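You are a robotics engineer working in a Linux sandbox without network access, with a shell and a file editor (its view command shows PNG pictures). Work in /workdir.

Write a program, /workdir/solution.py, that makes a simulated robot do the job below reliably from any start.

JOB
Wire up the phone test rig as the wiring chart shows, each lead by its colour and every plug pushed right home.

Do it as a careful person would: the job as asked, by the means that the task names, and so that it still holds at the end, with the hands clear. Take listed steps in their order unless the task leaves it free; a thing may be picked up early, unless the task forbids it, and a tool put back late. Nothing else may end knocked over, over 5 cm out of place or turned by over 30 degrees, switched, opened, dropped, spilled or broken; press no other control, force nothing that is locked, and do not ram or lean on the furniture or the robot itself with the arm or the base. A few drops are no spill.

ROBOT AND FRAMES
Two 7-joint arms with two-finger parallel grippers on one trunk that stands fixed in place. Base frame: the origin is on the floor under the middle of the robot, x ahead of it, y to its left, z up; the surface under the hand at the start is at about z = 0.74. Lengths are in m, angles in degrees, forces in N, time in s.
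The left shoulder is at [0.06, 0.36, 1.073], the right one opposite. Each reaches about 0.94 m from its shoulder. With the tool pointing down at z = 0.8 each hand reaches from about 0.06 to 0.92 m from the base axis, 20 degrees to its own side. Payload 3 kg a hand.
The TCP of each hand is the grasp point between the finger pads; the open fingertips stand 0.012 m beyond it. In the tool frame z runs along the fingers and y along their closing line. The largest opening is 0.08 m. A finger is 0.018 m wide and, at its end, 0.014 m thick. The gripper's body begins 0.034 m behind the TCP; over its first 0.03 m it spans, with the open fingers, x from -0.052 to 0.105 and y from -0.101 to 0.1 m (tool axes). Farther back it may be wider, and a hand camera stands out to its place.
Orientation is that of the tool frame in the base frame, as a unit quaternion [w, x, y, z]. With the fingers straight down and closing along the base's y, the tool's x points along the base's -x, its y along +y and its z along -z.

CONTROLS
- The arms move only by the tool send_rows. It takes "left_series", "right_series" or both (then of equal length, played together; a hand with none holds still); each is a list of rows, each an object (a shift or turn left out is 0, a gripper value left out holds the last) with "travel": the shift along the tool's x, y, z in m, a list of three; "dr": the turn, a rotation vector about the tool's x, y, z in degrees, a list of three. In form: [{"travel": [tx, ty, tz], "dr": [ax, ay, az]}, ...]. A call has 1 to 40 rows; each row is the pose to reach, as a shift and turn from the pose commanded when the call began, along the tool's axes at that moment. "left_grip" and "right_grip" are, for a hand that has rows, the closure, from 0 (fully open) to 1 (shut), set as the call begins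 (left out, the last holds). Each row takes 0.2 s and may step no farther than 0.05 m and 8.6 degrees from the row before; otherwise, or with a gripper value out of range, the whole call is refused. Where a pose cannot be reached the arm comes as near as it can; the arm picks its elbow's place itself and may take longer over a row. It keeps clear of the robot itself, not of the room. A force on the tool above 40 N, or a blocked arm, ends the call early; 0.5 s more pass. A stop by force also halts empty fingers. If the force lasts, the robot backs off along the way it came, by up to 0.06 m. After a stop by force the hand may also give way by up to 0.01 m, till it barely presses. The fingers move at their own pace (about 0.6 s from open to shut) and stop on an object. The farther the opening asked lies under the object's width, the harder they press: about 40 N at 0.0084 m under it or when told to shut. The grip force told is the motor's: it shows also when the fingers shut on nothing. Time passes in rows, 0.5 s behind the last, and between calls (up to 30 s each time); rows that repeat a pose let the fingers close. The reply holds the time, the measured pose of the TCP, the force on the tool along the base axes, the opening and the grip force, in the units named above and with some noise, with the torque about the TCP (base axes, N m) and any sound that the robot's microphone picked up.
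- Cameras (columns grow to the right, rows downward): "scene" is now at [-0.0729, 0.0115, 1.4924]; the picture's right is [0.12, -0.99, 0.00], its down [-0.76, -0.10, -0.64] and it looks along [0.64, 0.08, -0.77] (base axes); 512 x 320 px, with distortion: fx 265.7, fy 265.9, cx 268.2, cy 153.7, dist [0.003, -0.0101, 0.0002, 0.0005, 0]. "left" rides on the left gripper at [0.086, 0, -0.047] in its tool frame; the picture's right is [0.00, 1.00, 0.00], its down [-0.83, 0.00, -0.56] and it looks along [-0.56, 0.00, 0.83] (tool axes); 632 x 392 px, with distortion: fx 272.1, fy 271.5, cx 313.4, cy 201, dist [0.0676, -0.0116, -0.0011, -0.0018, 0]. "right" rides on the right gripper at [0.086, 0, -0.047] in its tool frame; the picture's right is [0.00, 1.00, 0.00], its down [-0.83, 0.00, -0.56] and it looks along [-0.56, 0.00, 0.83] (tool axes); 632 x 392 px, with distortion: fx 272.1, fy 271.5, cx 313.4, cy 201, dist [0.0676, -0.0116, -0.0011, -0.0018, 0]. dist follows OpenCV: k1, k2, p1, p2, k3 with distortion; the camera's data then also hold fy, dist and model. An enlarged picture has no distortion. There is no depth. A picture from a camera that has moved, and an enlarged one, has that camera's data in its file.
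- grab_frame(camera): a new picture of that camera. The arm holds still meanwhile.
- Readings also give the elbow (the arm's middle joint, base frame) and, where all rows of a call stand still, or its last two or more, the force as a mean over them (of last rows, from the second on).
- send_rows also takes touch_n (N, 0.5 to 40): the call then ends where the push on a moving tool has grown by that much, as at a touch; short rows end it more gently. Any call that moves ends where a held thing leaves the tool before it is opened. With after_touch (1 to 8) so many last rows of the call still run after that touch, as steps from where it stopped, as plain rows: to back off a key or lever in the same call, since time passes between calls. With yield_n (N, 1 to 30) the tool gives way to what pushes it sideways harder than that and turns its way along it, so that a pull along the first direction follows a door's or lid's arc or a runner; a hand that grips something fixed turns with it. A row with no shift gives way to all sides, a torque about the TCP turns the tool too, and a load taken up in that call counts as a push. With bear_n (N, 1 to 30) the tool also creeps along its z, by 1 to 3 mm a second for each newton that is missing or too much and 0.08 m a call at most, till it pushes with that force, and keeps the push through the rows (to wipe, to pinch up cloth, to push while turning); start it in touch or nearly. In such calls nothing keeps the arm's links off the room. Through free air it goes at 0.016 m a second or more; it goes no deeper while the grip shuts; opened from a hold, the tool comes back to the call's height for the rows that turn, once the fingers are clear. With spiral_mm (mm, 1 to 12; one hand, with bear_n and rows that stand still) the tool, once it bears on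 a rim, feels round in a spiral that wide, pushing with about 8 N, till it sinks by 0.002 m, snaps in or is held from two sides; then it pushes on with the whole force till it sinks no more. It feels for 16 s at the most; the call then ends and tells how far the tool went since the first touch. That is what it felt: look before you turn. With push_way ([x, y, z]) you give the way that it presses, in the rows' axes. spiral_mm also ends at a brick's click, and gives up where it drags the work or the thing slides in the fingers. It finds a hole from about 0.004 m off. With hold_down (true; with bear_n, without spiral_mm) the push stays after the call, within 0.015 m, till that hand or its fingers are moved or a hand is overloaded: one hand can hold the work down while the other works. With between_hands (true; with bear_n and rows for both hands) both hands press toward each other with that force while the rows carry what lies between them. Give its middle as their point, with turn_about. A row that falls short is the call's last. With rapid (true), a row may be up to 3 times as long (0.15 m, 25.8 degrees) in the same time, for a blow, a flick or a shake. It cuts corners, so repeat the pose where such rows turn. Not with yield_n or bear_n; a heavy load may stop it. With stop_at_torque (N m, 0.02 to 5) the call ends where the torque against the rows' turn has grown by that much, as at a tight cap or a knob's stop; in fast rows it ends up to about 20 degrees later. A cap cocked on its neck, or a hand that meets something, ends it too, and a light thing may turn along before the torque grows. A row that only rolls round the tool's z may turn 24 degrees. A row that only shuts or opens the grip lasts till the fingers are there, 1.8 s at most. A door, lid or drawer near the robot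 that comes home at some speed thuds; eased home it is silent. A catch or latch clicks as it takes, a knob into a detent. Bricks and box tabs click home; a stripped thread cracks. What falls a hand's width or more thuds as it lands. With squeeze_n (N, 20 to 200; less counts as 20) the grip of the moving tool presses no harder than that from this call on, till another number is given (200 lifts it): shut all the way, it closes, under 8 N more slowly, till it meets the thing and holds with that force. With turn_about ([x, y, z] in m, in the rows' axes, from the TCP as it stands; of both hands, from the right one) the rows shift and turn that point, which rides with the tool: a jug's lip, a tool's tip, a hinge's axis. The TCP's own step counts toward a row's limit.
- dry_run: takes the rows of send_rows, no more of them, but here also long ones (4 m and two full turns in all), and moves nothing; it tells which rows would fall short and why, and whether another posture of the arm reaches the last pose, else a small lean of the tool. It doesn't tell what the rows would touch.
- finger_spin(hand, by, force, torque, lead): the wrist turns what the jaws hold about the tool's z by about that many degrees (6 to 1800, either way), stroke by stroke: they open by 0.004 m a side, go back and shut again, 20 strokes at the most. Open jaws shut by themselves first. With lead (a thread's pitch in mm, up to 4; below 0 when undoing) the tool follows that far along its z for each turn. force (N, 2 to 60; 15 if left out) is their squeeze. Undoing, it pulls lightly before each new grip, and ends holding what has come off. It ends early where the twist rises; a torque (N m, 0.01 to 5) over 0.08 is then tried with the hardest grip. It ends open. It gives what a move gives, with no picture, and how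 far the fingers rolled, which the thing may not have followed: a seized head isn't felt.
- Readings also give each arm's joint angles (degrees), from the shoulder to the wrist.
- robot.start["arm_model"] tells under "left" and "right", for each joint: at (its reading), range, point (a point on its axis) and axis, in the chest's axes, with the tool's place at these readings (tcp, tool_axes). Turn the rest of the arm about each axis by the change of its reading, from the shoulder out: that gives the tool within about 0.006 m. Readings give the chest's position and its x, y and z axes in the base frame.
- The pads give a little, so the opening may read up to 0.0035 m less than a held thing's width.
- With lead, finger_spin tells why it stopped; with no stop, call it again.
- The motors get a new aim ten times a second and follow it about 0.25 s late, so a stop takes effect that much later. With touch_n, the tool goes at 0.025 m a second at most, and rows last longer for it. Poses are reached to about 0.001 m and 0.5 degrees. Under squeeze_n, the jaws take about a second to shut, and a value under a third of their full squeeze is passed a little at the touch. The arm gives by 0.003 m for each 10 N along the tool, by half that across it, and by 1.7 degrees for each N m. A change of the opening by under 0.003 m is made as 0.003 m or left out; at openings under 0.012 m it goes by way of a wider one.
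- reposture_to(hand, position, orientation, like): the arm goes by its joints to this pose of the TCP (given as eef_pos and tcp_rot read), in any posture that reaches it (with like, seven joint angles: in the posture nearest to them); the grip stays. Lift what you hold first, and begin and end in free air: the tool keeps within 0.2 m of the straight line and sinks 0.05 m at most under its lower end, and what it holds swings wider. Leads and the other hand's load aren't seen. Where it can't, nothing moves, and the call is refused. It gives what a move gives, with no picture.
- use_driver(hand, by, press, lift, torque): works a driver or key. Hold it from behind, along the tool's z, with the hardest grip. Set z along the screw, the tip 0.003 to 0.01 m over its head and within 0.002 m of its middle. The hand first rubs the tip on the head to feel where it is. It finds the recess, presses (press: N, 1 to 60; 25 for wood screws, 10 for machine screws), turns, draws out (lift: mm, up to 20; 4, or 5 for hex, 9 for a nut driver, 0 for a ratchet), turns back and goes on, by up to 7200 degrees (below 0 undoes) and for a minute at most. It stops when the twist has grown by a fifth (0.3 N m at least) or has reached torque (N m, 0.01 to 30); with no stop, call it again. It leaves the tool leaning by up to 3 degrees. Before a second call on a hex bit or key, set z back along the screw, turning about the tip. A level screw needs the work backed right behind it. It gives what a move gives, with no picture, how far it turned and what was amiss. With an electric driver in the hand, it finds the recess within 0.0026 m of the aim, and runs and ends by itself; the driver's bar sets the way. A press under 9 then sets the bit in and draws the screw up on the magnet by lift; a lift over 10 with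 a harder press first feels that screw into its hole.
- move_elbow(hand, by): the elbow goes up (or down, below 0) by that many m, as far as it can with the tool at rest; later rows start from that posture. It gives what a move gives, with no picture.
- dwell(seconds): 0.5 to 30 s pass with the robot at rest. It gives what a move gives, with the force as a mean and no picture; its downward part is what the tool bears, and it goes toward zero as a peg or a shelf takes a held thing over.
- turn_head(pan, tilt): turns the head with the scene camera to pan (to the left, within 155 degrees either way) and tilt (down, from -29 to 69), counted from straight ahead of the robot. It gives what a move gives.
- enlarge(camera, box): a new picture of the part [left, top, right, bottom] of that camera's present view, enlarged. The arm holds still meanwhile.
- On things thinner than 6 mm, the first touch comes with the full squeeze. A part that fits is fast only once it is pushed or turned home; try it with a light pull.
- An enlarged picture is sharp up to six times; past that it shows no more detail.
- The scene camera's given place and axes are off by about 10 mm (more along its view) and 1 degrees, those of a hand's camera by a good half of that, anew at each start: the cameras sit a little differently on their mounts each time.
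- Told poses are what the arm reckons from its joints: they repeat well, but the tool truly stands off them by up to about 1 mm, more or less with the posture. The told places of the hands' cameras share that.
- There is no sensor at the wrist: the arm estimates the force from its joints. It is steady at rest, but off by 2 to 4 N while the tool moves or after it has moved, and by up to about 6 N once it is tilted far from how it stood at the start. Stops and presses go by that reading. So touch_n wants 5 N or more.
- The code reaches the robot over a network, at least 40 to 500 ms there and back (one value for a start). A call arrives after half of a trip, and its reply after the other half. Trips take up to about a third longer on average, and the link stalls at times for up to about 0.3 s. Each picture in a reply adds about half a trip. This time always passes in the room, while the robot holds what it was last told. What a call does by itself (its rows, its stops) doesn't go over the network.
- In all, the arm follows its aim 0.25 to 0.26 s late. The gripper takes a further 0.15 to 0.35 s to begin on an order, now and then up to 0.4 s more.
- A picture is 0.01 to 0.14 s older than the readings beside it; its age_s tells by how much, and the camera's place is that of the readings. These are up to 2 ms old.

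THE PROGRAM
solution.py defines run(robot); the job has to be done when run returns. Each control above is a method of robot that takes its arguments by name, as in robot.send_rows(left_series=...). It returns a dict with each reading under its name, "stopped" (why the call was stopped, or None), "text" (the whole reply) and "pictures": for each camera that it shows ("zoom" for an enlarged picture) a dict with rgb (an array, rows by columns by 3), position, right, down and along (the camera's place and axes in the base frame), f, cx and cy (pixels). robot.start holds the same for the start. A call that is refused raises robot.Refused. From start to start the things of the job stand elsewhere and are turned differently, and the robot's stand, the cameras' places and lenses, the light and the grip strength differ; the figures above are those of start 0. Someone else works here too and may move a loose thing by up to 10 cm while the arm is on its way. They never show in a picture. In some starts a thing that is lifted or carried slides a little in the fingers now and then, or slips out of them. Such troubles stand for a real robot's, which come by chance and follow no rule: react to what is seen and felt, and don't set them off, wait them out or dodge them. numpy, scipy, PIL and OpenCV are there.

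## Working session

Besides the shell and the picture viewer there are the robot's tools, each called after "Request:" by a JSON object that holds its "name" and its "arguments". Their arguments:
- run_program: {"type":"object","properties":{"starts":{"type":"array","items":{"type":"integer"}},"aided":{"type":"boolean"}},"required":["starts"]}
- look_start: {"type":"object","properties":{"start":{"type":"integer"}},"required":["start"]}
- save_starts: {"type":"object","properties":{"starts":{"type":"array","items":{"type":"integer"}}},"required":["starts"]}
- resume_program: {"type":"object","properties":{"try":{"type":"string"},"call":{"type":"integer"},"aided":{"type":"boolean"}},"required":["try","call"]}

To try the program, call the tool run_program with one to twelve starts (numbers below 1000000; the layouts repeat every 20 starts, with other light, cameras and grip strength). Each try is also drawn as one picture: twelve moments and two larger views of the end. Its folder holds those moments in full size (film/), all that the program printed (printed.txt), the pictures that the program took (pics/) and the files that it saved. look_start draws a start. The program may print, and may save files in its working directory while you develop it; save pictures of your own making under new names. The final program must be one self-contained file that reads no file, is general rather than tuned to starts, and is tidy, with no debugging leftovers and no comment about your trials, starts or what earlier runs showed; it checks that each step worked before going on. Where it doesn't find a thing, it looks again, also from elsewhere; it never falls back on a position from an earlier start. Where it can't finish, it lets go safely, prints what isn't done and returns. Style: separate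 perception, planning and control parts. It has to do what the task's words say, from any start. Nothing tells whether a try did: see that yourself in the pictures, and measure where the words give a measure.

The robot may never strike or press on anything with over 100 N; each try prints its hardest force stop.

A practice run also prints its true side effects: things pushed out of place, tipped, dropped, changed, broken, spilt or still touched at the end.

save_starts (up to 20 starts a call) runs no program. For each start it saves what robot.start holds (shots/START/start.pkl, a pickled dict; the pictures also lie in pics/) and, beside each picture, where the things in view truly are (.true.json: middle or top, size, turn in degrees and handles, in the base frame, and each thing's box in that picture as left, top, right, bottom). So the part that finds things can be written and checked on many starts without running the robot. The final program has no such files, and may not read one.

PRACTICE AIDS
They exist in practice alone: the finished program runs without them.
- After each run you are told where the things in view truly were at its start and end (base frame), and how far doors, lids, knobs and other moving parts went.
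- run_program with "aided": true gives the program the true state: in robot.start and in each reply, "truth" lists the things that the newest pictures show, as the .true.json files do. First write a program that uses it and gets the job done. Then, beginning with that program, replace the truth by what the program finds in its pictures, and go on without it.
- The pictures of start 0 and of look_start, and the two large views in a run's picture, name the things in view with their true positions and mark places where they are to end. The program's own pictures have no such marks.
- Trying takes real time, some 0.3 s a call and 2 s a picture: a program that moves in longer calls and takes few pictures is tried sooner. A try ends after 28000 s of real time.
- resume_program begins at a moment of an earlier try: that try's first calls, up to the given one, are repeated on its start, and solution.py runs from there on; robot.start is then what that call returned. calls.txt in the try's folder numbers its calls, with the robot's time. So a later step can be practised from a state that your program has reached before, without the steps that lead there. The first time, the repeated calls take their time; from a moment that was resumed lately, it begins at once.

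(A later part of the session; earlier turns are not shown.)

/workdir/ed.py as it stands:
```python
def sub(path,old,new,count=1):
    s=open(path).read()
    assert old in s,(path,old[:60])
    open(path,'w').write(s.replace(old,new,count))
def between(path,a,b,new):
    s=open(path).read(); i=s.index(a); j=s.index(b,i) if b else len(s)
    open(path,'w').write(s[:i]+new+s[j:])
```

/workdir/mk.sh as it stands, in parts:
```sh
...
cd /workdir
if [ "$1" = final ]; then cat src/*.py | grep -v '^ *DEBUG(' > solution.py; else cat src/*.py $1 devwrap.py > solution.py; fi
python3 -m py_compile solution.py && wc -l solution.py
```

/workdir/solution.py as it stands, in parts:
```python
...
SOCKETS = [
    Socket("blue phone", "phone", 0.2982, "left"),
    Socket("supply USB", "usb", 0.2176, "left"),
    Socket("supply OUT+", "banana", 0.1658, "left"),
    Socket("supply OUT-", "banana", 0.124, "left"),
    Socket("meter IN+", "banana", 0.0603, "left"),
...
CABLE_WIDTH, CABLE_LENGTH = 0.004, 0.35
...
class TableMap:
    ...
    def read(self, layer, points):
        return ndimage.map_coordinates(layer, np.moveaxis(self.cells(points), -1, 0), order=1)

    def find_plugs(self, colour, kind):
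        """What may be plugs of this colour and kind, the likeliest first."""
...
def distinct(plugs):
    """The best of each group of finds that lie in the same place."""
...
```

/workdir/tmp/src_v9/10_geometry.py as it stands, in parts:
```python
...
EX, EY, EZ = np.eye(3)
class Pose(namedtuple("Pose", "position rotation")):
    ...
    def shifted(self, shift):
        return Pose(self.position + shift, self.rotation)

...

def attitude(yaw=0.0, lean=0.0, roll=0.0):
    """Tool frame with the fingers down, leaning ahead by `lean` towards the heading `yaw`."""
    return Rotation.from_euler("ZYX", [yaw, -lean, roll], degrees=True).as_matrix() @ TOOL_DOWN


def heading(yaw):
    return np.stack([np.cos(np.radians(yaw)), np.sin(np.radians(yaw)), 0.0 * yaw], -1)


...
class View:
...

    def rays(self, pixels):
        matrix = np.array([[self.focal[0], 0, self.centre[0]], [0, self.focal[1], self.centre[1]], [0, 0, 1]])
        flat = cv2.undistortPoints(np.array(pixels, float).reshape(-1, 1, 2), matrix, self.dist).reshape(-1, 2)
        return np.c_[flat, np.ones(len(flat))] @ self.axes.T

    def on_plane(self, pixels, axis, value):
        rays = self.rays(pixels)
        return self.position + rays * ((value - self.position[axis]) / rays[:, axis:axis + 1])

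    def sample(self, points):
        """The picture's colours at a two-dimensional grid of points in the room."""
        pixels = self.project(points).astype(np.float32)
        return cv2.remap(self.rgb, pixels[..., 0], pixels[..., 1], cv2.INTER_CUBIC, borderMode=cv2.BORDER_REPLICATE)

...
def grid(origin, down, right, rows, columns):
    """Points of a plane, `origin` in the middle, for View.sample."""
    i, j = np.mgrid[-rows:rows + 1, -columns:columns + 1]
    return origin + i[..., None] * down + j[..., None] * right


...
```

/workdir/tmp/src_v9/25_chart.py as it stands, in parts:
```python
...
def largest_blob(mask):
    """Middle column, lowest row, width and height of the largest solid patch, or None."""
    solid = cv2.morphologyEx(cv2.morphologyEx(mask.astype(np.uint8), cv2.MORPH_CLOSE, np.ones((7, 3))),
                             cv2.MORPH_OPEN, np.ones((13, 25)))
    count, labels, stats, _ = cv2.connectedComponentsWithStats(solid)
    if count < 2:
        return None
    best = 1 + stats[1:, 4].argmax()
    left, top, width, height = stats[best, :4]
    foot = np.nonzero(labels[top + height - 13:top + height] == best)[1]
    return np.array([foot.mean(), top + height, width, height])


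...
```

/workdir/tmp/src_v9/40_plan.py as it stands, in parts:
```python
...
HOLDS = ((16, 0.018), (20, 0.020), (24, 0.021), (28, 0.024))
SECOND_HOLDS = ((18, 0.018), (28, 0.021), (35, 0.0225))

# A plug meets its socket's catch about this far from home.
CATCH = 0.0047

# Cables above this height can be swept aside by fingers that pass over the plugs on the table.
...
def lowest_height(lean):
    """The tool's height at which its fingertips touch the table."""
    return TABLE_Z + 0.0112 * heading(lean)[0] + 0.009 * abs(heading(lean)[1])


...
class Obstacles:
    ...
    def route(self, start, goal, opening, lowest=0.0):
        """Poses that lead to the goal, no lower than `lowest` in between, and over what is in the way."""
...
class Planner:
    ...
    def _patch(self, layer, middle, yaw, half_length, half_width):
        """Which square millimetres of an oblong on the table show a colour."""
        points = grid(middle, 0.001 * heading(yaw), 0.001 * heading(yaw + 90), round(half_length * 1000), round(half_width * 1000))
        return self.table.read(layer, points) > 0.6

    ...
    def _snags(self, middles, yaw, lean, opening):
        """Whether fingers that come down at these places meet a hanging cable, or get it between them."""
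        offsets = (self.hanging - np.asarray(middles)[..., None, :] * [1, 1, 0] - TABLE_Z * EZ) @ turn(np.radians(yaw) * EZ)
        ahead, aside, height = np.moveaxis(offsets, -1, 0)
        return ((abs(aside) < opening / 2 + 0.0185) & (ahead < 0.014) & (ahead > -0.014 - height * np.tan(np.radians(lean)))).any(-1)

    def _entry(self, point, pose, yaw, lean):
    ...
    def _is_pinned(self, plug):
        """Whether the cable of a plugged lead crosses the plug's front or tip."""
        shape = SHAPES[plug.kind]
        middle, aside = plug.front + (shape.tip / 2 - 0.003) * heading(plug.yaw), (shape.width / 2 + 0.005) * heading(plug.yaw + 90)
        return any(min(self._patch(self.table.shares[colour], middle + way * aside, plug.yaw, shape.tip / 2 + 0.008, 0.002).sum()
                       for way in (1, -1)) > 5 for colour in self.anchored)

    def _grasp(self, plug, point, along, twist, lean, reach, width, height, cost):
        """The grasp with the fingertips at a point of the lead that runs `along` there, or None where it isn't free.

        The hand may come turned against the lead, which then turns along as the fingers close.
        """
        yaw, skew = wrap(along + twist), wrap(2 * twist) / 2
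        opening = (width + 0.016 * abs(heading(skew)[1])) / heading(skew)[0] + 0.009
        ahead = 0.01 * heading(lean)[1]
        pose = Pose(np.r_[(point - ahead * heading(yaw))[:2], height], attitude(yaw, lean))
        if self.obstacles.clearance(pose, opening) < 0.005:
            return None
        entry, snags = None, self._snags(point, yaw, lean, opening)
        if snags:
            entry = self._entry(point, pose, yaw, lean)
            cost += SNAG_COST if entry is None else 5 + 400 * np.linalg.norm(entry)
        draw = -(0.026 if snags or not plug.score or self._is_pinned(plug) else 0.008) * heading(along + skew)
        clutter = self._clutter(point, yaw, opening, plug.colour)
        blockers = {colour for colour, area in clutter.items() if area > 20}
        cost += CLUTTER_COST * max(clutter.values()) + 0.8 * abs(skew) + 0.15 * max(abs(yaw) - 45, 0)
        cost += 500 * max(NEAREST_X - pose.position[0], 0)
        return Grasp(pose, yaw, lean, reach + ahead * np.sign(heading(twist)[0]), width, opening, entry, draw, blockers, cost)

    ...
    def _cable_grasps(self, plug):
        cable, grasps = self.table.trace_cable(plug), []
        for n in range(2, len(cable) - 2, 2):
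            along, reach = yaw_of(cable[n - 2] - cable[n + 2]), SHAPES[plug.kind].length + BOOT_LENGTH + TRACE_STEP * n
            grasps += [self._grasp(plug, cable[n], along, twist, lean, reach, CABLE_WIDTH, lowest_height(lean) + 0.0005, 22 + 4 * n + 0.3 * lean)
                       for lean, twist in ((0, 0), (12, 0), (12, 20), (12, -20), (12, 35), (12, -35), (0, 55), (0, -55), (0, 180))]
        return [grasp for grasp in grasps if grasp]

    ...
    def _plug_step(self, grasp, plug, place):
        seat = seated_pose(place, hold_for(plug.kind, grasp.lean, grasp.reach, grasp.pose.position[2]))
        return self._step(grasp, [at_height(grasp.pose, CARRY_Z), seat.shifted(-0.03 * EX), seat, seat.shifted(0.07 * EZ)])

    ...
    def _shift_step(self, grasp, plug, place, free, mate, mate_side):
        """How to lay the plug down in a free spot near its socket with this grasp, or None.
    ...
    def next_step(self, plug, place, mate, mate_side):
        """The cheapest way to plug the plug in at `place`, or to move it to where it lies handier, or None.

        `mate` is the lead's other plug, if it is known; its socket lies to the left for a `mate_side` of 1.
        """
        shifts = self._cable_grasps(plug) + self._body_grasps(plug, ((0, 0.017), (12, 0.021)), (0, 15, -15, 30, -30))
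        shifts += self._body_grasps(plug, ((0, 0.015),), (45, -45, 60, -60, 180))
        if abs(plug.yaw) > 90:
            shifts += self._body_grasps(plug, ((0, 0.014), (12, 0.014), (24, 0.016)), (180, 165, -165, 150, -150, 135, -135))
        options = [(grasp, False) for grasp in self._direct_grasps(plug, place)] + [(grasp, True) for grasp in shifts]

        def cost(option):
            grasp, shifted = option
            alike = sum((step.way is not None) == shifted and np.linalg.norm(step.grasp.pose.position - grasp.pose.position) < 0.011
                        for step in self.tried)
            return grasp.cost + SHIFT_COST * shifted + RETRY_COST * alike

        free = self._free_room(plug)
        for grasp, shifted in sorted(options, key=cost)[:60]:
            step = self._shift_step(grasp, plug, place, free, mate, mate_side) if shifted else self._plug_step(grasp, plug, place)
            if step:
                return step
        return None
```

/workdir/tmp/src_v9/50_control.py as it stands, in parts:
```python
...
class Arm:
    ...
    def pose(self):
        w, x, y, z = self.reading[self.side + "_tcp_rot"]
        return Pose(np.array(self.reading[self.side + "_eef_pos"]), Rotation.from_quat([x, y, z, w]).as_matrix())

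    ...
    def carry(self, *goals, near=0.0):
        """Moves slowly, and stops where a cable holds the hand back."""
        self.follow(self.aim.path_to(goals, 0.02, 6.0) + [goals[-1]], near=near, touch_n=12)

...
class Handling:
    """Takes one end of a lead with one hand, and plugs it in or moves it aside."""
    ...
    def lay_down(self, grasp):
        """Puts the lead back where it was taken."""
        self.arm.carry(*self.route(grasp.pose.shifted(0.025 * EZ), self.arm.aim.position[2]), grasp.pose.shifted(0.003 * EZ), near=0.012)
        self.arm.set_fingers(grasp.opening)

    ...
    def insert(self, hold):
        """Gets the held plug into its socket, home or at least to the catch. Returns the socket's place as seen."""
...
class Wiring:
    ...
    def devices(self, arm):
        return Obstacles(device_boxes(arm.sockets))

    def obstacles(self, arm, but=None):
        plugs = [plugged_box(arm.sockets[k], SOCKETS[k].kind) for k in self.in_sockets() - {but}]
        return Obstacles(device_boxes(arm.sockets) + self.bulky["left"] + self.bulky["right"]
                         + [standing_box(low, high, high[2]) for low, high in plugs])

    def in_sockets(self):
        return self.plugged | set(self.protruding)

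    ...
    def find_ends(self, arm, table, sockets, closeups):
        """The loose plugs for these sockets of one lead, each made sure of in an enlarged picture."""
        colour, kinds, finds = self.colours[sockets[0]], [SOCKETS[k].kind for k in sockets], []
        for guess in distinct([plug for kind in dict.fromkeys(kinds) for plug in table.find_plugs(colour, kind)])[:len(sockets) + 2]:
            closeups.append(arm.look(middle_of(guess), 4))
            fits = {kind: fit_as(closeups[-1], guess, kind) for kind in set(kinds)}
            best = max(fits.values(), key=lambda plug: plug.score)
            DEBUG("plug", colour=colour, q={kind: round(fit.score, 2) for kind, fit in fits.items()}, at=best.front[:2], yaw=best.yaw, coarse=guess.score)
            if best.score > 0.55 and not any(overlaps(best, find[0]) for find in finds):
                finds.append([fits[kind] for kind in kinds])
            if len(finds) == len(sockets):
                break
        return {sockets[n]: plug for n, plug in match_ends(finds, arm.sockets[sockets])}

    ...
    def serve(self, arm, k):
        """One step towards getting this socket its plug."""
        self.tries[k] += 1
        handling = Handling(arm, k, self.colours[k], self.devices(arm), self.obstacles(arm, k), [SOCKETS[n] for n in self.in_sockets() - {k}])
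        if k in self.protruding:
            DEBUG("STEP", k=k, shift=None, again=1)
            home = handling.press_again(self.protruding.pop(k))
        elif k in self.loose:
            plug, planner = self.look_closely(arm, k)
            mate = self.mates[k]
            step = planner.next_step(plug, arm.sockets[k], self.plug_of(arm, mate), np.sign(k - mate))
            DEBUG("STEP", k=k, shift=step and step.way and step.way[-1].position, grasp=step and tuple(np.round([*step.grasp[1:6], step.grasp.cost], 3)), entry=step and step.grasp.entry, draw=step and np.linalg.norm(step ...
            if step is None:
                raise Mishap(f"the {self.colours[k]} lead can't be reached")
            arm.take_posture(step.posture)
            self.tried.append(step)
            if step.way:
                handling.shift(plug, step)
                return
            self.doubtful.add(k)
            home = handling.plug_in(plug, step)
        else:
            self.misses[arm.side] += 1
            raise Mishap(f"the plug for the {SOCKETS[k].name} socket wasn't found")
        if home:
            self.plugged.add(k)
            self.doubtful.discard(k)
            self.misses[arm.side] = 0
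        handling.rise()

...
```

```bash
cd /workdir && python3 - <<'EOF'
from ed import *
import glob
g='src/10_geometry.py'
sub(g,'''def attitude(yaw=0.0, lean=0.0, roll=0.0):''','''def attitude(yaw=0.0, lean=0.0):''')
sub(g,'''Rotation.from_euler("ZYX", [yaw, -lean, roll], degrees=True)''','''Rotation.from_euler("ZY", [yaw, -lean], degrees=True)''')
between(g,'    def on_plane(','    def sample(','')
between(g,'    def rays(','    def sample(','')
sub('src/25_chart.py','left, top, width, height = stats[best, :4]','top, width, height = stats[best, 1:4]')
p='src/40_plan.py'
sub(p,'''        points = grid(middle, 0.001 * heading(yaw), 0.001 * heading(yaw + 90), round(half_length * 1000), round(half_width * 1000))
''','''        rows, columns = round(half_length * 1000), round(half_width * 1000)
        points = grid(middle, 0.001 * heading(yaw), 0.001 * heading(yaw + 90), rows, columns)
''')
sub(p,'''        return ((abs(aside) < opening / 2 + 0.0185) & (ahead < 0.014) & (ahead > -0.014 - height * np.tan(np.radians(lean)))).any(-1)
''','''        rearmost = -0.014 - height * np.tan(np.radians(lean))
        return ((abs(aside) < opening / 2 + 0.0185) & (ahead < 0.014) & (ahead > rearmost)).any(-1)
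''')
between(p,'        middle, aside = plug.front + (shape.tip / 2 - 0.003)','    def _grasp(','''        middle = plug.front + (shape.tip / 2 - 0.003) * heading(plug.yaw)
        aside = (shape.width / 2 + 0.005) * heading(plug.yaw + 90)
        strips = [(middle + way * aside, plug.yaw, shape.tip / 2 + 0.008, 0.002) for way in (1, -1)]
        return any(all(self._patch(self.table.shares[colour], *strip).sum() > 5 for strip in strips)
                   for colour in self.anchored)

''')
sub(p,'''            grasps += [self._grasp(plug, cable[n], along, twist, lean, reach, CABLE_WIDTH, lowest_height(lean) + 0.0005, 22 + 4 * n + 0.3 * lean)
                       for lean, twist in ((0, 0), (12, 0), (12, 20), (12, -20), (12, 35), (12, -35), (0, 55), (0, -55), (0, 180))]
''','''            grasps += [self._grasp(plug, cable[n], along, twist, lean, reach, CABLE_WIDTH,
                                   lowest_height(lean) + 0.0005, 22 + 4 * n + 0.3 * lean) for lean, twist in CABLE_HOLDS]
''')
sub(p,'''SECOND_HOLDS = ((18, 0.018), (28, 0.021), (35, 0.0225))
''','''SECOND_HOLDS = ((18, 0.018), (28, 0.021), (35, 0.0225))

# Ways to hold a cable: the tool's lean, and its turn against the cable.
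CABLE_HOLDS = ((0, 0), (12, 0), (12, 20), (12, -20), (12, 35), (12, -35), (0, 55), (0, -55), (0, 180))
''')
sub(p,'''            alike = sum((step.way is not None) == shifted and np.linalg.norm(step.grasp.pose.position - grasp.pose.position) < 0.011
                        for step in self.tried)
''','''            alike = sum(np.linalg.norm(step.grasp.pose.position - grasp.pose.position) < 0.011
                        for step in self.tried if (step.way is not None) == shifted)
''')
sub(p,'''            step = self._shift_step(grasp, plug, place, free, mate, mate_side) if shifted else self._plug_step(grasp, plug, place)
''','''            step = (self._shift_step(grasp, plug, place, free, mate, mate_side) if shifted
                    else self._plug_step(grasp, plug, place))
''')
c='src/50_control.py'
sub(c,'''        self.arm.carry(*self.route(grasp.pose.shifted(0.025 * EZ), self.arm.aim.position[2]), grasp.pose.shifted(0.003 * EZ), near=0.012)
''','''        way = self.route(grasp.pose.shifted(0.025 * EZ), self.arm.aim.position[2])
        self.arm.carry(*way, grasp.pose.shifted(0.003 * EZ), near=0.012)
''')
sub(c,'''        for guess in distinct([plug for kind in dict.fromkeys(kinds) for plug in table.find_plugs(colour, kind)])[:len(sockets) + 2]:
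''','''        guesses = distinct([plug for kind in dict.fromkeys(kinds) for plug in table.find_plugs(colour, kind)])
        for guess in guesses[:len(sockets) + 2]:
''')
sub(c,'''        handling = Handling(arm, k, self.colours[k], self.devices(arm), self.obstacles(arm, k), [SOCKETS[n] for n in self.in_sockets() - {k}])
''','''        neighbours = [SOCKETS[n] for n in self.in_sockets() - {k}]
        handling = Handling(arm, k, self.colours[k], self.devices(arm), self.obstacles(arm, k), neighbours)
''')
fs=sorted(glob.glob('src/*.py'))
for i,f in enumerate(fs):
    s=open(f).read().strip('\n')+'\n'
    open(f,'w').write(('\n\n' if i else '')+s)
EOF
grep -n "rays" src/*.py; ./mk.sh final; python3 tidy.py; python3 - <<'EOF'
import sys; sys.path.insert(0,'/workdir')
import numpy as np, solution as s
from scipy.spatial.transform import Rotation
print(abs(s.attitude(33,17)-Rotation.from_euler("ZYX",[33,-17,0],degrees=True).as_matrix()@s.TOOL_DOWN).max())
EOF
grep -n -B3 -A3 "^# =====" solution.py | sed -n 1,40p
```

```text
src/30_leads.py:111:        rays = np.asarray(points) - self.camera
src/30_leads.py:112:        return self.camera + rays * ((heights - self.camera[2]) / rays[..., 2])[..., None]
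1816 solution.py
attrs set()
default never overridden outline count
max line 128 lines>130: 0 >120: 35
0.0
11-from scipy.optimize import least_squares, linear_sum_assignment
12-from scipy.spatial.transform import Rotation
13-
14:# ======================================================================
15-# The shapes of the things
16:# ======================================================================
17-
18-TABLE_Z = 0.74
19-SOCKET_HEIGHT = 0.0355
--
70-MAT_TINT = (-0.03, 0.05)
71-
72-
73:# ======================================================================
74-# Geometry
75:# ======================================================================
76-
77-TOOL_DOWN = np.diag([-1.0, 1.0, -1.0])
78-EX, EY, EZ = np.eye(3)
--
201-             (0.009 + margin, side * (opening / 2 + 0.014 + margin), 0.011 + margin)) for side in (1, -1)]
202-
203-
204:# ======================================================================
205-# Perception: the rig and its sockets
206:# ======================================================================
207-
208-def find_meter(view):
209-    """Rough middle of the meter's socket row from its orange lid, or None."""
--
337-    return (mount, places) if (errors < 1.0).sum() >= 16 and np.median(errors) < 0.6 else None
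338-
339-
340:# ======================================================================
341-# Perception: the wiring chart
342:# ======================================================================
343-
344-CHART_UP = np.array([np.sin(np.radians(22)), 0.0, np.cos(np.radians(22))])
345-
--
```

Request:
{"name": "run_program", "arguments": {"starts": [64,62,69,70,78,73,60,61,65,67,68,75], "aided": false}}

```text
start 64: the program ran to its end; ended at 1237 s after 657 calls; force stops 0; side effects: none; picture: runs/023_start64/film.png
truly, at the start (base frame, m): blue lead middle [0.492, 0.331, 0.742]; blue phone plug middle [0.599, 0.36, 0.744], turned -89.0 degrees; blue usb plug middle [0.6, 0.304, 0.744], turned -89.0 degrees; red lead middle [0.407, 0.077, 0.742]; red banana plug middle [0.519, 0.101, 0.745], turned -92.0 degrees; red banana plug middle [0.517, 0.045, 0.745], turned -92.0 degrees; black lead middle [0.434, 0.232, 0.742]; black banana plug middle [0.549, 0.233, 0.745], turned -104.0 degrees; black banana plug middle [0.536, 0.179, 0.745], turned -104.0 degrees; white lead middle [0.539, 0.036, 0.742]; white usb plug middle [0.614, 0.105, 0.744], turned -119.0 degrees; white phone plug middle [0.587, 0.056, 0.744], turned -119.0 degrees; yellow lead middle [0.389, -0.221, 0.742]; yellow usb plug middle [0.477, -0.153, 0.744], turned -67.0 degrees; yellow power plug middle [0.5, -0.204, 0.745], turned -67.0 degrees; green lead middle [0.518, -0.226, 0.743]
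truly, at the end (base frame, m): blue lead middle [0.553, 0.225, 0.763]; blue phone plug middle [0.641, 0.311, 0.776], turned -89.0 degrees; blue usb plug middle [0.641, 0.23, 0.776], turned -89.0 degrees; red lead middle [0.536, 0.128, 0.756]; red banana plug middle [0.643, 0.178, 0.776], turned -90.0 degrees; red banana plug middle [0.643, 0.072, 0.776], turned -90.0 degrees; black lead middle [0.539, 0.105, 0.759]; black banana plug middle [0.643, 0.136, 0.776], turned -90.0 degrees; black banana plug middle [0.643, 0.034, 0.776], turned -90.0 degrees; white lead middle [0.552, -0.102, 0.758]; white usb plug middle [0.641, -0.008, 0.776], turned -91.0 degrees; white phone plug middle [0.641, -0.136, 0.776], turned -92.0 degrees; yellow lead middle [0.548, -0.161, 0.76]; yellow usb plug middle [0.64, -0.05, 0.776], turned -85.0 degrees; yellow power plug middle [0.641, -0.271, 0.776], turned -90.0 degrees; green lead middle [0.536, -0.2, 0.758]
The left arm keeps its posture: it found no way there; nothing moved
Going on from a new look: the black plug slipped out of the fingers.
Going on from a new look: the black plug slipped out of the fingers.
Going on from a new look: the black plug slipped out of the fingers.
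Going on from a new look: the fingers didn't close on the yellow lead alone.
All twelve plugs are home.

start 62: the program ran to its end; ended at 707 s after 463 calls; force stops 0; side effects: none; picture: runs/023_start62/film.png
truly, at the start (base frame, m): blue lead middle [0.362, 0.335, 0.742]; blue phone plug middle [0.468, 0.371, 0.744], turned -86.0 degrees; blue usb plug middle [0.472, 0.315, 0.744], turned -86.0 degrees; red lead middle [0.377, 0.201, 0.744]; red banana plug middle [0.487, 0.174, 0.745], turned -117.0 degrees; red banana plug middle [0.462, 0.125, 0.745], turned -118.0 degrees; black lead middle [0.463, 0.247, 0.743]; black banana plug middle [0.573, 0.284, 0.745], turned -86.0 degrees; black banana plug middle [0.576, 0.229, 0.745], turned -87.0 degrees; white lead middle [0.429, 0.098, 0.742]; white usb plug middle [0.539, 0.078, 0.744], turned -115.0 degrees; white phone plug middle [0.514, 0.027, 0.744], turned -115.0 degrees; yellow lead middle [0.461, -0.288, 0.742]; yellow usb plug middle [0.545, -0.214, 0.744], turned -63.0 degrees; yellow power plug middle [0.571, -0.263, 0.745], turned -63.0 degrees; green lead middle [0.414, -0.092, 0.742]
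truly, at the end (base frame, m): blue lead middle [0.485, 0.322, 0.759]; blue phone plug middle [0.591, 0.361, 0.776], turned -90.0 degrees; blue usb plug middle [0.591, 0.28, 0.776], turned -90.0 degrees; red lead middle [0.486, 0.164, 0.758]; red banana plug middle [0.593, 0.228, 0.776], turned -90.0 degrees; red banana plug middle [0.593, 0.122, 0.776], turned -90.0 degrees; black lead middle [0.485, 0.146, 0.76]; black banana plug middle [0.593, 0.186, 0.776], turned -90.0 degrees; black banana plug middle [0.593, 0.084, 0.776], turned -90.0 degrees; white lead middle [0.488, -0.024, 0.759]; white usb plug middle [0.591, 0.042, 0.776], turned -90.0 degrees; white phone plug middle [0.591, -0.087, 0.776], turned -91.0 degrees; yellow lead middle [0.498, -0.111, 0.761]; yellow usb plug middle [0.591, 0.001, 0.776], turned -88.0 degrees; yellow power plug middle [0.592, -0.221, 0.776], turned -90.0 degrees; green lead middle [0.486, -0.14, 0.755]
Going on from a new look: the fingers didn't close on the yellow lead alone.
All twelve plugs are home.

start 69: the program ran to its end; ended at 720 s after 432 calls; force stops 0; side effects: none; picture: runs/023_start69/film.png
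truly, at the start (base frame, m): blue lead middle [0.421, 0.249, 0.742]; blue phone plug middle [0.525, 0.288, 0.744], turned -84.0 degrees; blue usb plug middle [0.531, 0.232, 0.744], turned -84.0 degrees; red lead middle [0.46, 0.078, 0.742]; red banana plug middle [0.575, 0.086, 0.745], turned -100.0 degrees; red banana plug middle [0.564, 0.031, 0.745], turned -100.0 degrees; black lead middle [0.379, 0.14, 0.742]; black banana plug middle [0.482, 0.19, 0.745], turned -78.0 degrees; black banana plug middle [0.494, 0.135, 0.745], turned -79.0 degrees; white lead middle [0.359, -0.129, 0.742]; white usb plug middle [0.442, -0.055, 0.744], turned -63.0 degrees; white phone plug middle [0.468, -0.105, 0.744], turned -63.0 degrees; yellow lead middle [0.357, -0.319, 0.743]; yellow usb plug middle [0.448, -0.255, 0.745], turned -69.0 degrees; yellow power plug middle [0.469, -0.306, 0.745], turned -69.0 degrees; green lead middle [0.469, -0.249, 0.742]
truly, at the end (base frame, m): blue lead middle [0.485, 0.218, 0.76]; blue phone plug middle [0.591, 0.261, 0.776], turned -90.0 degrees; blue usb plug middle [0.591, 0.18, 0.776], turned -90.0 degrees; red lead middle [0.485, 0.079, 0.758]; red banana plug middle [0.593, 0.128, 0.776], turned -90.0 degrees; red banana plug middle [0.593, 0.022, 0.776], turned -90.0 degrees; black lead middle [0.484, 0.033, 0.759]; black banana plug middle [0.593, 0.086, 0.776], turned -90.0 degrees; black banana plug middle [0.593, -0.016, 0.776], turned -90.0 degrees; white lead middle [0.487, -0.124, 0.759]; white usb plug middle [0.591, -0.058, 0.776], turned -90.0 degrees; white phone plug middle [0.591, -0.187, 0.776], turned -90.0 degrees; yellow lead middle [0.5, -0.206, 0.76]; yellow usb plug middle [0.591, -0.098, 0.776],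 turned -90.0 degrees; yellow power plug middle [0.592, -0.321, 0.776], turned -90.0 degrees; green lead middle [0.496, -0.219, 0.762]
All twelve plugs are home.

start 70: the program ran to its end; ended at 1064 s after 663 calls; force stops 0; side effects: none; picture: runs/023_start70/film.png
truly, at the start (base frame, m): blue lead middle [0.376, 0.188, 0.742]; blue phone plug middle [0.486, 0.204, 0.744], turned -96.0 degrees; blue usb plug middle [0.48, 0.149, 0.744], turned -96.0 degrees; red lead middle [0.415, -0.139, 0.743]; red banana plug middle [0.498, -0.061, 0.745], turned -66.0 degrees; red banana plug middle [0.526, -0.11, 0.745], turned -61.0 degrees; black lead middle [0.411, 0.079, 0.742]; black banana plug middle [0.525, 0.091, 0.745], turned -98.0 degrees; black banana plug middle [0.517, 0.036, 0.745], turned -98.0 degrees; white lead middle [0.334, -0.164, 0.743]; white usb plug middle [0.439, -0.128, 0.745], turned -86.0 degrees; white phone plug middle [0.442, -0.175, 0.745], turned -82.0 degrees; yellow lead middle [0.439, -0.399, 0.743]; yellow usb plug middle [0.545, -0.401, 0.744], turned -105.0 degrees; yellow power plug middle [0.541, -0.458, 0.745], turned -108.0 degrees; green lead middle [0.398, -0.334, 0.743]
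truly, at the end (base frame, m): blue lead middle [0.485, 0.119, 0.76]; blue phone plug middle [0.591, 0.161, 0.777], turned -90.0 degrees; blue usb plug middle [0.591, 0.08, 0.776], turned -90.0 degrees; red lead middle [0.514, -0.076, 0.758]; red banana plug middle [0.593, 0.028, 0.776], turned -90.0 degrees; red banana plug middle [0.593, -0.078, 0.776], turned -90.0 degrees; black lead middle [0.484, -0.067, 0.76]; black banana plug middle [0.593, -0.014, 0.776], turned -90.0 degrees; black banana plug middle [0.593, -0.116, 0.776], turned -90.0 degrees; white lead middle [0.512, -0.174, 0.762]; white usb plug middle [0.591, -0.158, 0.776], turned -90.0 degrees; white phone plug middle [0.591, -0.287, 0.776], turned -91.0 degrees; yellow lead middle [0.516, -0.321, 0.765]; yellow usb plug middle [0.591, -0.198, 0.776], turned -89.0 degrees; yellow power plug middle [0.592, -0.421, 0.776], turned -90.0 degrees; green lead middle [0.508, -0.307, 0.759]
Going on from a new look: the white plug didn't find the red phone socket.
Going on from a new look: the white plug didn't find the red phone socket.
All twelve plugs are home.

start 78: the program ran to its end; ended at 855 s after 509 calls; force stops 0; side effects: none; picture: runs/023_start78/film.png
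truly, at the start (base frame, m): blue lead middle [0.414, 0.232, 0.742]; blue phone plug middle [0.524, 0.244, 0.744], turned -98.0 degrees; blue usb plug middle [0.517, 0.189, 0.744], turned -98.0 degrees; red lead middle [0.496, 0.037, 0.743]; red banana plug middle [0.606, -0.002, 0.745], turned -120.0 degrees; red banana plug middle [0.571, -0.048, 0.745], turned -123.0 degrees; black lead middle [0.448, 0.086, 0.743]; black banana plug middle [0.559, 0.116, 0.745], turned -88.0 degrees; black banana plug middle [0.56, 0.064, 0.746], turned -89.0 degrees; white lead middle [0.517, -0.187, 0.742]; white usb plug middle [0.628, -0.179, 0.744], turned -100.0 degrees; white phone plug middle [0.618, -0.234, 0.744], turned -100.0 degrees; yellow lead middle [0.448, -0.344, 0.742]; yellow usb plug middle [0.554, -0.308, 0.744], turned -86.0 degrees; yellow power plug middle [0.559, -0.363, 0.745], turned -86.0 degrees; green lead middle [0.385, -0.179, 0.743]
truly, at the end (base frame, m): blue lead middle [0.535, 0.173, 0.759]; blue phone plug middle [0.641, 0.211, 0.776], turned -91.0 degrees; blue usb plug middle [0.641, 0.13, 0.776], turned -90.0 degrees; red lead middle [0.535, 0.02, 0.759]; red banana plug middle [0.643, 0.078, 0.776], turned -90.0 degrees; red banana plug middle [0.643, -0.028, 0.776], turned -90.0 degrees; black lead middle [0.534, -0.013, 0.76]; black banana plug middle [0.643, 0.036, 0.776], turned -90.0 degrees; black banana plug middle [0.643, -0.066, 0.776], turned -90.0 degrees; white lead middle [0.538, -0.171, 0.758]; white usb plug middle [0.641, -0.108, 0.776], turned -90.0 degrees; white phone plug middle [0.641, -0.237, 0.776], turned -91.0 degrees; yellow lead middle [0.551, -0.249, 0.761]; yellow usb plug middle [0.64, -0.149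, 0.776], turned -88.0 degrees; yellow power plug middle [0.642, -0.371, 0.776], turned -91.0 degrees; green lead middle [0.535, -0.295, 0.758]
All twelve plugs are home.

start 73: the program ran to its end; ended at 736 s after 472 calls; force stops 0; side effects: none; picture: runs/023_start73/film.png
truly, at the start (base frame, m): blue lead middle [0.506, 0.363, 0.742]; blue phone plug middle [0.61, 0.402, 0.744], turned -84.0 degrees; blue usb plug middle [0.616, 0.346, 0.744], turned -84.0 degrees; red lead middle [0.464, 0.105, 0.744]; red banana plug middle [0.576, 0.109, 0.745], turned -99.0 degrees; red banana plug middle [0.567, 0.054, 0.745], turned -99.0 degrees; black lead middle [0.471, 0.182, 0.742]; black banana plug middle [0.572, 0.237, 0.745], turned -76.0 degrees; black banana plug middle [0.586, 0.183, 0.745], turned -76.0 degrees; white lead middle [0.388, 0.085, 0.742]; white usb plug middle [0.499, 0.076, 0.744], turned -110.0 degrees; white phone plug middle [0.48, 0.023, 0.744], turned -110.0 degrees; yellow lead middle [0.433, -0.28, 0.742]; yellow usb plug middle [0.531, -0.227, 0.744], turned -76.0 degrees; yellow power plug middle [0.545, -0.281, 0.745], turned -76.0 degrees; green lead middle [0.393, -0.107, 0.742]
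truly, at the end (base frame, m): blue lead middle [0.535, 0.269, 0.759]; blue phone plug middle [0.641, 0.311, 0.776], turned -90.0 degrees; blue usb plug middle [0.641, 0.23, 0.776], turned -90.0 degrees; red lead middle [0.554, 0.081, 0.761]; red banana plug middle [0.643, 0.178, 0.776], turned -90.0 degrees; red banana plug middle [0.643, 0.072, 0.776], turned -90.0 degrees; black lead middle [0.534, 0.083, 0.759]; black banana plug middle [0.643, 0.136, 0.776], turned -90.0 degrees; black banana plug middle [0.643, 0.034, 0.776], turned -90.0 degrees; white lead middle [0.542, -0.051, 0.759]; white usb plug middle [0.641, -0.008, 0.776], turned -90.0 degrees; white phone plug middle [0.641, -0.137, 0.776], turned -91.0 degrees; yellow lead middle [0.549, -0.16, 0.761]; yellow usb plug middle [0.641, -0.048, 0.776], turned -90.0 degrees; yellow power plug middle [0.642, -0.271, 0.776], turned -90.0 degrees; green lead middle [0.535, -0.193, 0.758]
All twelve plugs are home.

start 60: the program ran to its end; ended at 765 s after 447 calls; force stops 0; side effects: none; picture: runs/023_start60/film.png
truly, at the start (base frame, m): blue lead middle [0.577, 0.336, 0.742]; blue phone plug middle [0.681, 0.297, 0.744], turned -125.0 degrees; blue usb plug middle [0.649, 0.251, 0.744], turned -125.0 degrees; red lead middle [0.539, 0.069, 0.742]; red banana plug middle [0.653, 0.059, 0.745], turned -110.0 degrees; red banana plug middle [0.634, 0.006, 0.745], turned -108.0 degrees; black lead middle [0.521, 0.089, 0.745]; black banana plug middle [0.6, 0.174, 0.745], turned -54.0 degrees; black banana plug middle [0.628, 0.127, 0.746], turned -54.0 degrees; white lead middle [0.538, -0.062, 0.742]; white usb plug middle [0.648, -0.044, 0.744], turned -96.0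 degrees; white phone plug middle [0.642, -0.1, 0.744], turned -96.0 degrees; yellow lead middle [0.405, -0.211, 0.742]; yellow usb plug middle [0.517, -0.206, 0.744], turned -102.0 degrees; yellow power plug middle [0.506, -0.261, 0.745], turned -102.0 degrees; green lead middle [0.522, -0.215, 0.743]
truly, at the end (base frame, m): blue lead middle [0.585, 0.218, 0.759]; blue phone plug middle [0.691, 0.261, 0.776], turned -90.0 degrees; blue usb plug middle [0.691, 0.18, 0.776], turned -90.0 degrees; red lead middle [0.585, 0.076, 0.758]; red banana plug middle [0.693, 0.128, 0.776], turned -90.0 degrees; red banana plug middle [0.693, 0.022, 0.776], turned -90.0 degrees; black lead middle [0.584, 0.034, 0.759]; black banana plug middle [0.693, 0.086, 0.776], turned -90.0 degrees; black banana plug middle [0.693, -0.016, 0.776], turned -90.0 degrees; white lead middle [0.588, -0.118, 0.758]; white usb plug middle [0.691, -0.058, 0.776], turned -90.0 degrees; white phone plug middle [0.691, -0.187, 0.776], turned -91.0 degrees; yellow lead middle [0.598, -0.209, 0.761]; yellow usb plug middle [0.691, -0.098, 0.776], turned -90.0 degrees; yellow power plug middle [0.692, -0.321, 0.776], turned -91.0 degrees; green lead middle [0.586, -0.244, 0.758]
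All twelve plugs are home.

start 61: the program ran to its end; ended at 662 s after 427 calls; force stops 0; side effects: none; picture: runs/023_start61/film.png
truly, at the start (base frame, m): blue lead middle [0.532, 0.383, 0.742]; blue phone plug middle [0.637, 0.419, 0.744], turned -85.0 degrees; blue usb plug middle [0.642, 0.364, 0.744], turned -85.0 degrees; red lead middle [0.532, 0.165, 0.742]; red banana plug middle [0.643, 0.138, 0.745], turned -118.0 degrees; red banana plug middle [0.617, 0.088, 0.745], turned -118.0 degrees; black lead middle [0.505, 0.28, 0.742]; black banana plug middle [0.616, 0.252, 0.745], turned -119.0 degrees; black banana plug middle [0.59, 0.202, 0.745], turned -119.0 degrees; white lead middle [0.54, -0.012, 0.742]; white usb plug middle [0.64, 0.037, 0.744], turned -79.0 degrees; white phone plug middle [0.65, -0.018, 0.744], turned -79.0 degrees; yellow lead middle [0.489, -0.143, 0.743]; yellow usb plug middle [0.594, -0.173, 0.745], turned -120.0 degrees; yellow power plug middle [0.571, -0.222, 0.745], turned -121.0 degrees; green lead middle [0.545, -0.115, 0.743]
truly, at the end (base frame, m): blue lead middle [0.585, 0.323, 0.758]; blue phone plug middle [0.691, 0.361, 0.776], turned -90.0 degrees; blue usb plug middle [0.691, 0.28, 0.776], turned -90.0 degrees; red lead middle [0.585, 0.176, 0.758]; red banana plug middle [0.693, 0.228, 0.776], turned -90.0 degrees; red banana plug middle [0.693, 0.122, 0.776], turned -90.0 degrees; black lead middle [0.584, 0.133, 0.759]; black banana plug middle [0.693, 0.186, 0.776], turned -90.0 degrees; black banana plug middle [0.693, 0.084, 0.776], turned -90.0 degrees; white lead middle [0.591, -0.041, 0.758]; white usb plug middle [0.691, 0.042, 0.776], turned -90.0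 degrees; white phone plug middle [0.691, -0.087, 0.776], turned -90.0 degrees; yellow lead middle [0.598, -0.109, 0.762]; yellow usb plug middle [0.691, 0.002, 0.776], turned -89.0 degrees; yellow power plug middle [0.692, -0.221, 0.776], turned -90.0 degrees; green lead middle [0.586, -0.136, 0.759]
All twelve plugs are home.

start 65: the program ran to its end; ended at 692 s after 449 calls; force stops 0; side effects: none; picture: runs/023_start65/film.png
truly, at the start (base frame, m): blue lead middle [0.353, 0.27, 0.743]; blue phone plug middle [0.441, 0.332, 0.744], turned -70.0 degrees; blue usb plug middle [0.47, 0.271, 0.744], turned -80.0 degrees; red lead middle [0.393, 0.094, 0.742]; red banana plug middle [0.489, 0.156, 0.745], turned -71.0 degrees; red banana plug middle [0.507, 0.103, 0.745], turned -71.0 degrees; black lead middle [0.442, 0.26, 0.742]; black banana plug middle [0.557, 0.275, 0.745], turned -95.0 degrees; black banana plug middle [0.55, 0.22, 0.745], turned -95.0 degrees; white lead middle [0.35, -0.001, 0.743]; white usb plug middle [0.456, 0.032, 0.744], turned -86.0 degrees; white phone plug middle [0.457, -0.01, 0.745], turned -82.0 degrees; yellow lead middle [0.391, -0.218, 0.742]; yellow usb plug middle [0.501, -0.196, 0.744], turned -94.0 degrees; yellow power plug middle [0.498, -0.252, 0.745], turned -94.0 degrees; green lead middle [0.426, -0.059, 0.742]
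truly, at the end (base frame, m): blue lead middle [0.485, 0.323, 0.759]; blue phone plug middle [0.591, 0.361, 0.776], turned -90.0 degrees; blue usb plug middle [0.591, 0.28, 0.776], turned -90.0 degrees; red lead middle [0.485, 0.175, 0.758]; red banana plug middle [0.593, 0.228, 0.776], turned -90.0 degrees; red banana plug middle [0.593, 0.122, 0.776], turned -90.0 degrees; black lead middle [0.484, 0.134, 0.759]; black banana plug middle [0.593, 0.186, 0.776], turned -90.0 degrees; black banana plug middle [0.593, 0.084, 0.776], turned -90.0 degrees; white lead middle [0.491, -0.04, 0.758]; white usb plug middle [0.591, 0.042, 0.776], turned -90.0 degrees; white phone plug middle [0.59, -0.086, 0.776], turned -92.0 degrees; yellow lead middle [0.498, -0.108, 0.763]; yellow usb plug middle [0.591, 0.002, 0.776], turned -89.0 degrees; yellow power plug middle [0.592, -0.221, 0.776], turned -90.0 degrees; green lead middle [0.486, -0.137, 0.757]
All twelve plugs are home.

start 67: the program ran to its end; ended at 707 s after 465 calls; force stops 0; side effects: none; picture: runs/023_start67/film.png
truly, at the start (base frame, m): blue lead middle [0.569, 0.332, 0.742]; blue phone plug middle [0.68, 0.343, 0.744], turned -99.0 degrees; blue usb plug middle [0.672, 0.288, 0.744], turned -99.0 degrees; red lead middle [0.491, 0.092, 0.742]; red banana plug middle [0.597, 0.137, 0.745], turned -81.0 degrees; red banana plug middle [0.605, 0.081, 0.745], turned -81.0 degrees; black lead middle [0.553, 0.168, 0.742]; black banana plug middle [0.658, 0.207, 0.745], turned -79.0 degrees; black banana plug middle [0.668, 0.152, 0.745], turned -79.0 degrees; white lead middle [0.486, -0.082, 0.742]; white usb plug middle [0.567, -0.006, 0.744], turned -62.0 degrees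; white phone plug middle [0.594, -0.055, 0.744], turned -62.0 degrees; yellow lead middle [0.511, -0.29, 0.742]; yellow usb plug middle [0.621, -0.271, 0.744], turned -94.0 degrees; yellow power plug middle [0.617, -0.326, 0.745], turned -94.0 degrees; green lead middle [0.522, -0.158, 0.742]
truly, at the end (base frame, m): blue lead middle [0.585, 0.268, 0.759]; blue phone plug middle [0.691, 0.311, 0.776], turned -90.0 degrees; blue usb plug middle [0.691, 0.23, 0.776], turned -90.0 degrees; red lead middle [0.586, 0.122, 0.755]; red banana plug middle [0.693, 0.178, 0.776], turned -90.0 degrees; red banana plug middle [0.693, 0.072, 0.776], turned -90.0 degrees; black lead middle [0.584, 0.09, 0.76]; black banana plug middle [0.693, 0.136, 0.776], turned -90.0 degrees; black banana plug middle [0.693, 0.034, 0.776], turned -90.0 degrees; white lead middle [0.588, -0.072, 0.758]; white usb plug middle [0.691, -0.008, 0.776], turned -90.0 degrees; white phone plug middle [0.691, -0.137, 0.776], turned -90.0 degrees; yellow lead middle [0.598, -0.16, 0.763]; yellow usb plug middle [0.691, -0.048, 0.776], turned -89.0 degrees; yellow power plug middle [0.692, -0.271, 0.776], turned -90.0 degrees; green lead middle [0.585, -0.195, 0.757]
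Going on from a new look: the fingers didn't close on the black lead alone.
All twelve plugs are home.

start 68: the program ran to its end; ended at 1028 s after 592 calls; force stops 0; side effects: none; picture: runs/023_start68/film.png
truly, at the start (base frame, m): blue lead middle [0.481, 0.343, 0.742]; blue phone plug middle [0.589, 0.319, 0.744], turned -117.0 degrees; blue usb plug middle [0.564, 0.269, 0.744], turned -117.0 degrees; red lead middle [0.45, 0.023, 0.742]; red banana plug middle [0.563, 0.042, 0.745], turned -95.0 degrees; red banana plug middle [0.559, -0.014, 0.745], turned -95.0 degrees; black lead middle [0.406, 0.125, 0.742]; black banana plug middle [0.515, 0.16, 0.745], turned -86.0 degrees; black banana plug middle [0.519, 0.104, 0.745], turned -86.0 degrees; white lead middle [0.374, -0.086, 0.742]; white usb plug middle [0.467, -0.025, 0.744], turned -72.0 degrees; white phone plug middle [0.484, -0.079, 0.744], turned -72.0 degrees; yellow lead middle [0.446, -0.308, 0.742]; yellow usb plug middle [0.558, -0.31, 0.744], turned -105.0 degrees; yellow power plug middle [0.544, -0.364, 0.745], turned -105.0 degrees; green lead middle [0.322, -0.214, 0.742]
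truly, at the end (base frame, m): blue lead middle [0.485, 0.218, 0.76]; blue phone plug middle [0.591, 0.261, 0.777], turned -90.0 degrees; blue usb plug middle [0.591, 0.18, 0.776], turned -90.0 degrees; red lead middle [0.487, 0.06, 0.758]; red banana plug middle [0.593, 0.128, 0.776], turned -90.0 degrees; red banana plug middle [0.593, 0.022, 0.776], turned -90.0 degrees; black lead middle [0.485, 0.041, 0.76]; black banana plug middle [0.593, 0.086, 0.776], turned -90.0 degrees; black banana plug middle [0.593, -0.016, 0.776], turned -90.0 degrees; white lead middle [0.488, -0.121, 0.758]; white usb plug middle [0.591, -0.058, 0.776], turned -90.0 degrees; white phone plug middle [0.591, -0.187, 0.776], turned -91.0 degrees; yellow lead middle [0.5, -0.213, 0.758]; yellow usb plug middle [0.591, -0.098, 0.776], turned -90.0 degrees; yellow power plug middle [0.592, -0.321, 0.776], turned -91.0 degrees; green lead middle [0.487, -0.234, 0.757]
Going on from a new look: the right hand was stopped.
Going on from a new look: the right hand was stopped.
Going on from a new look: the black plug didn't find the meter IN- socket.
All twelve plugs are home.

start 75: the program ran to its end; ended at 882 s after 543 calls; force stops 0; side effects: none; picture: runs/023_start75/film.png
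truly, at the start (base frame, m): blue lead middle [0.575, 0.213, 0.743]; blue phone plug middle [0.656, 0.29, 0.744], turned -60.0 degrees; blue usb plug middle [0.682, 0.241, 0.744], turned -64.0 degrees; red lead middle [0.541, 0.072, 0.742]; red banana plug middle [0.656, 0.066, 0.745], turned -107.0 degrees; red banana plug middle [0.639, 0.012, 0.745], turned -107.0 degrees; black lead middle [0.536, 0.156, 0.743]; black banana plug middle [0.648, 0.164, 0.746], turned -98.0 degrees; black banana plug middle [0.643, 0.111, 0.745], turned -100.0 degrees; white lead middle [0.494, -0.087, 0.742]; white usb plug middle [0.605, -0.084, 0.744], turned -103.0 degrees; white phone plug middle [0.592, -0.138, 0.744], turned -103.0 degrees; yellow lead middle [0.452, -0.304, 0.742]; yellow usb plug middle [0.553, -0.256, 0.744], turned -79.0 degrees; yellow power plug middle [0.564, -0.311, 0.745], turned -79.0 degrees; green lead middle [0.572, -0.184, 0.742]
truly, at the end (base frame, m): blue lead middle [0.606, 0.197, 0.763]; blue phone plug middle [0.691, 0.261, 0.776], turned -89.0 degrees; blue usb plug middle [0.691, 0.18, 0.776], turned -90.0 degrees; red lead middle [0.585, 0.074, 0.756]; red banana plug middle [0.693, 0.128, 0.776], turned -90.0 degrees; red banana plug middle [0.693, 0.022, 0.776], turned -90.0 degrees; black lead middle [0.6, 0.077, 0.762]; black banana plug middle [0.693, 0.086, 0.776], turned -90.0 degrees; black banana plug middle [0.693, -0.016, 0.776], turned -91.0 degrees; white lead middle [0.588, -0.122, 0.758]; white usb plug middle [0.691, -0.058, 0.776], turned -90.0 degrees; white phone plug middle [0.691, -0.187, 0.776], turned -90.0 degrees; yellow lead middle [0.598, -0.21, 0.763]; yellow usb plug middle [0.691, -0.098, 0.776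], turned -89.0 degrees; yellow power plug middle [0.692, -0.321, 0.776], turned -90.0 degrees; green lead middle [0.585, -0.241, 0.757]
Going on from a new look: the blue plug slipped out of the fingers.
Going on from a new look: the left hand was stopped.
Going on from a new look: the left hand was stopped.
All twelve plugs are home.
```

```bash
cd /workdir && ls runs/023_start64 && ls runs/023_start64/pics | tail -30 && tail -25 runs/023_start64/calls.txt | cut -c1-200; cat t33.py
```

```text
calls.txt
film
film.png
pics
printed.txt
solution.py
670_left.json
670_left.png
672_zoom.json
672_zoom.png
678_zoom.json
678_zoom.png
701_zoom.json
701_zoom.png
702_zoom.json
702_zoom.png
703_zoom.json
703_zoom.png
704_zoom.json
704_zoom.png
705_zoom.json
705_zoom.png
706_zoom.json
706_zoom.png
709_zoom.json
709_zoom.png
710_zoom.json
710_zoom.png
711_zoom.json
711_zoom.png
712_zoom.json
712_zoom.png
713_zoom.json
713_zoom.png
714_zoom.json
714_zoom.png
632 1202.8 s send_rows
633 1204.1 s send_rows
634 1205.3 s send_rows
635 1206.5 s send_rows
636 1207.8 s send_rows
637 1208.9 s send_rows
638 1210.5 s send_rows
639 1212.2 s send_rows
640 1218.9 s send_rows
641 1221.0 s send_rows
642 1221.3 s enlarge
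643 1221.8 s enlarge
644 1222.3 s enlarge
645 1222.8 s enlarge
646 1223.4 s enlarge
647 1223.9 s enlarge
648 1227.3 s send_rows
649 1230.6 s send_rows
650 1231.0 s enlarge
651 1231.6 s enlarge
652 1232.1 s enlarge
653 1232.6 s enlarge
654 1233.2 s enlarge
655 1233.7 s enlarge
656 1237.0 s send_rows
# the last close-ups of the two green plugs of each run
from S import *
import sys
rows=[]
for run in sys.argv[1:]:
    L=getlog(run); ims=[]
    for k in (9,10):
        i=max(i for i in range(len(L)) if list.__getitem__(L,i)['tag']=='check_seats' and list.__getitem__(L,i).get('k')==k)
        im=L[i]['pic']['rgb'][:,:,::-1]; h,w=im.shape[:2]
        im=cv2.resize(np.ascontiguousarray(im[:,w//2-h//3:w//2+h//3]),(160,240)); cv2.putText(im,f'{run[9:]}:{k}',(3,232),0,0.5,(0,255,255),1); ims.append(im)
    rows.append(np.hstack(ims))
while len(rows)%4: rows.append(0*rows[0])
cv2.imwrite('tmp/b.png',np.vstack([np.hstack(rows[i:i+4]) for i in range(0,len(rows),4)]))
```

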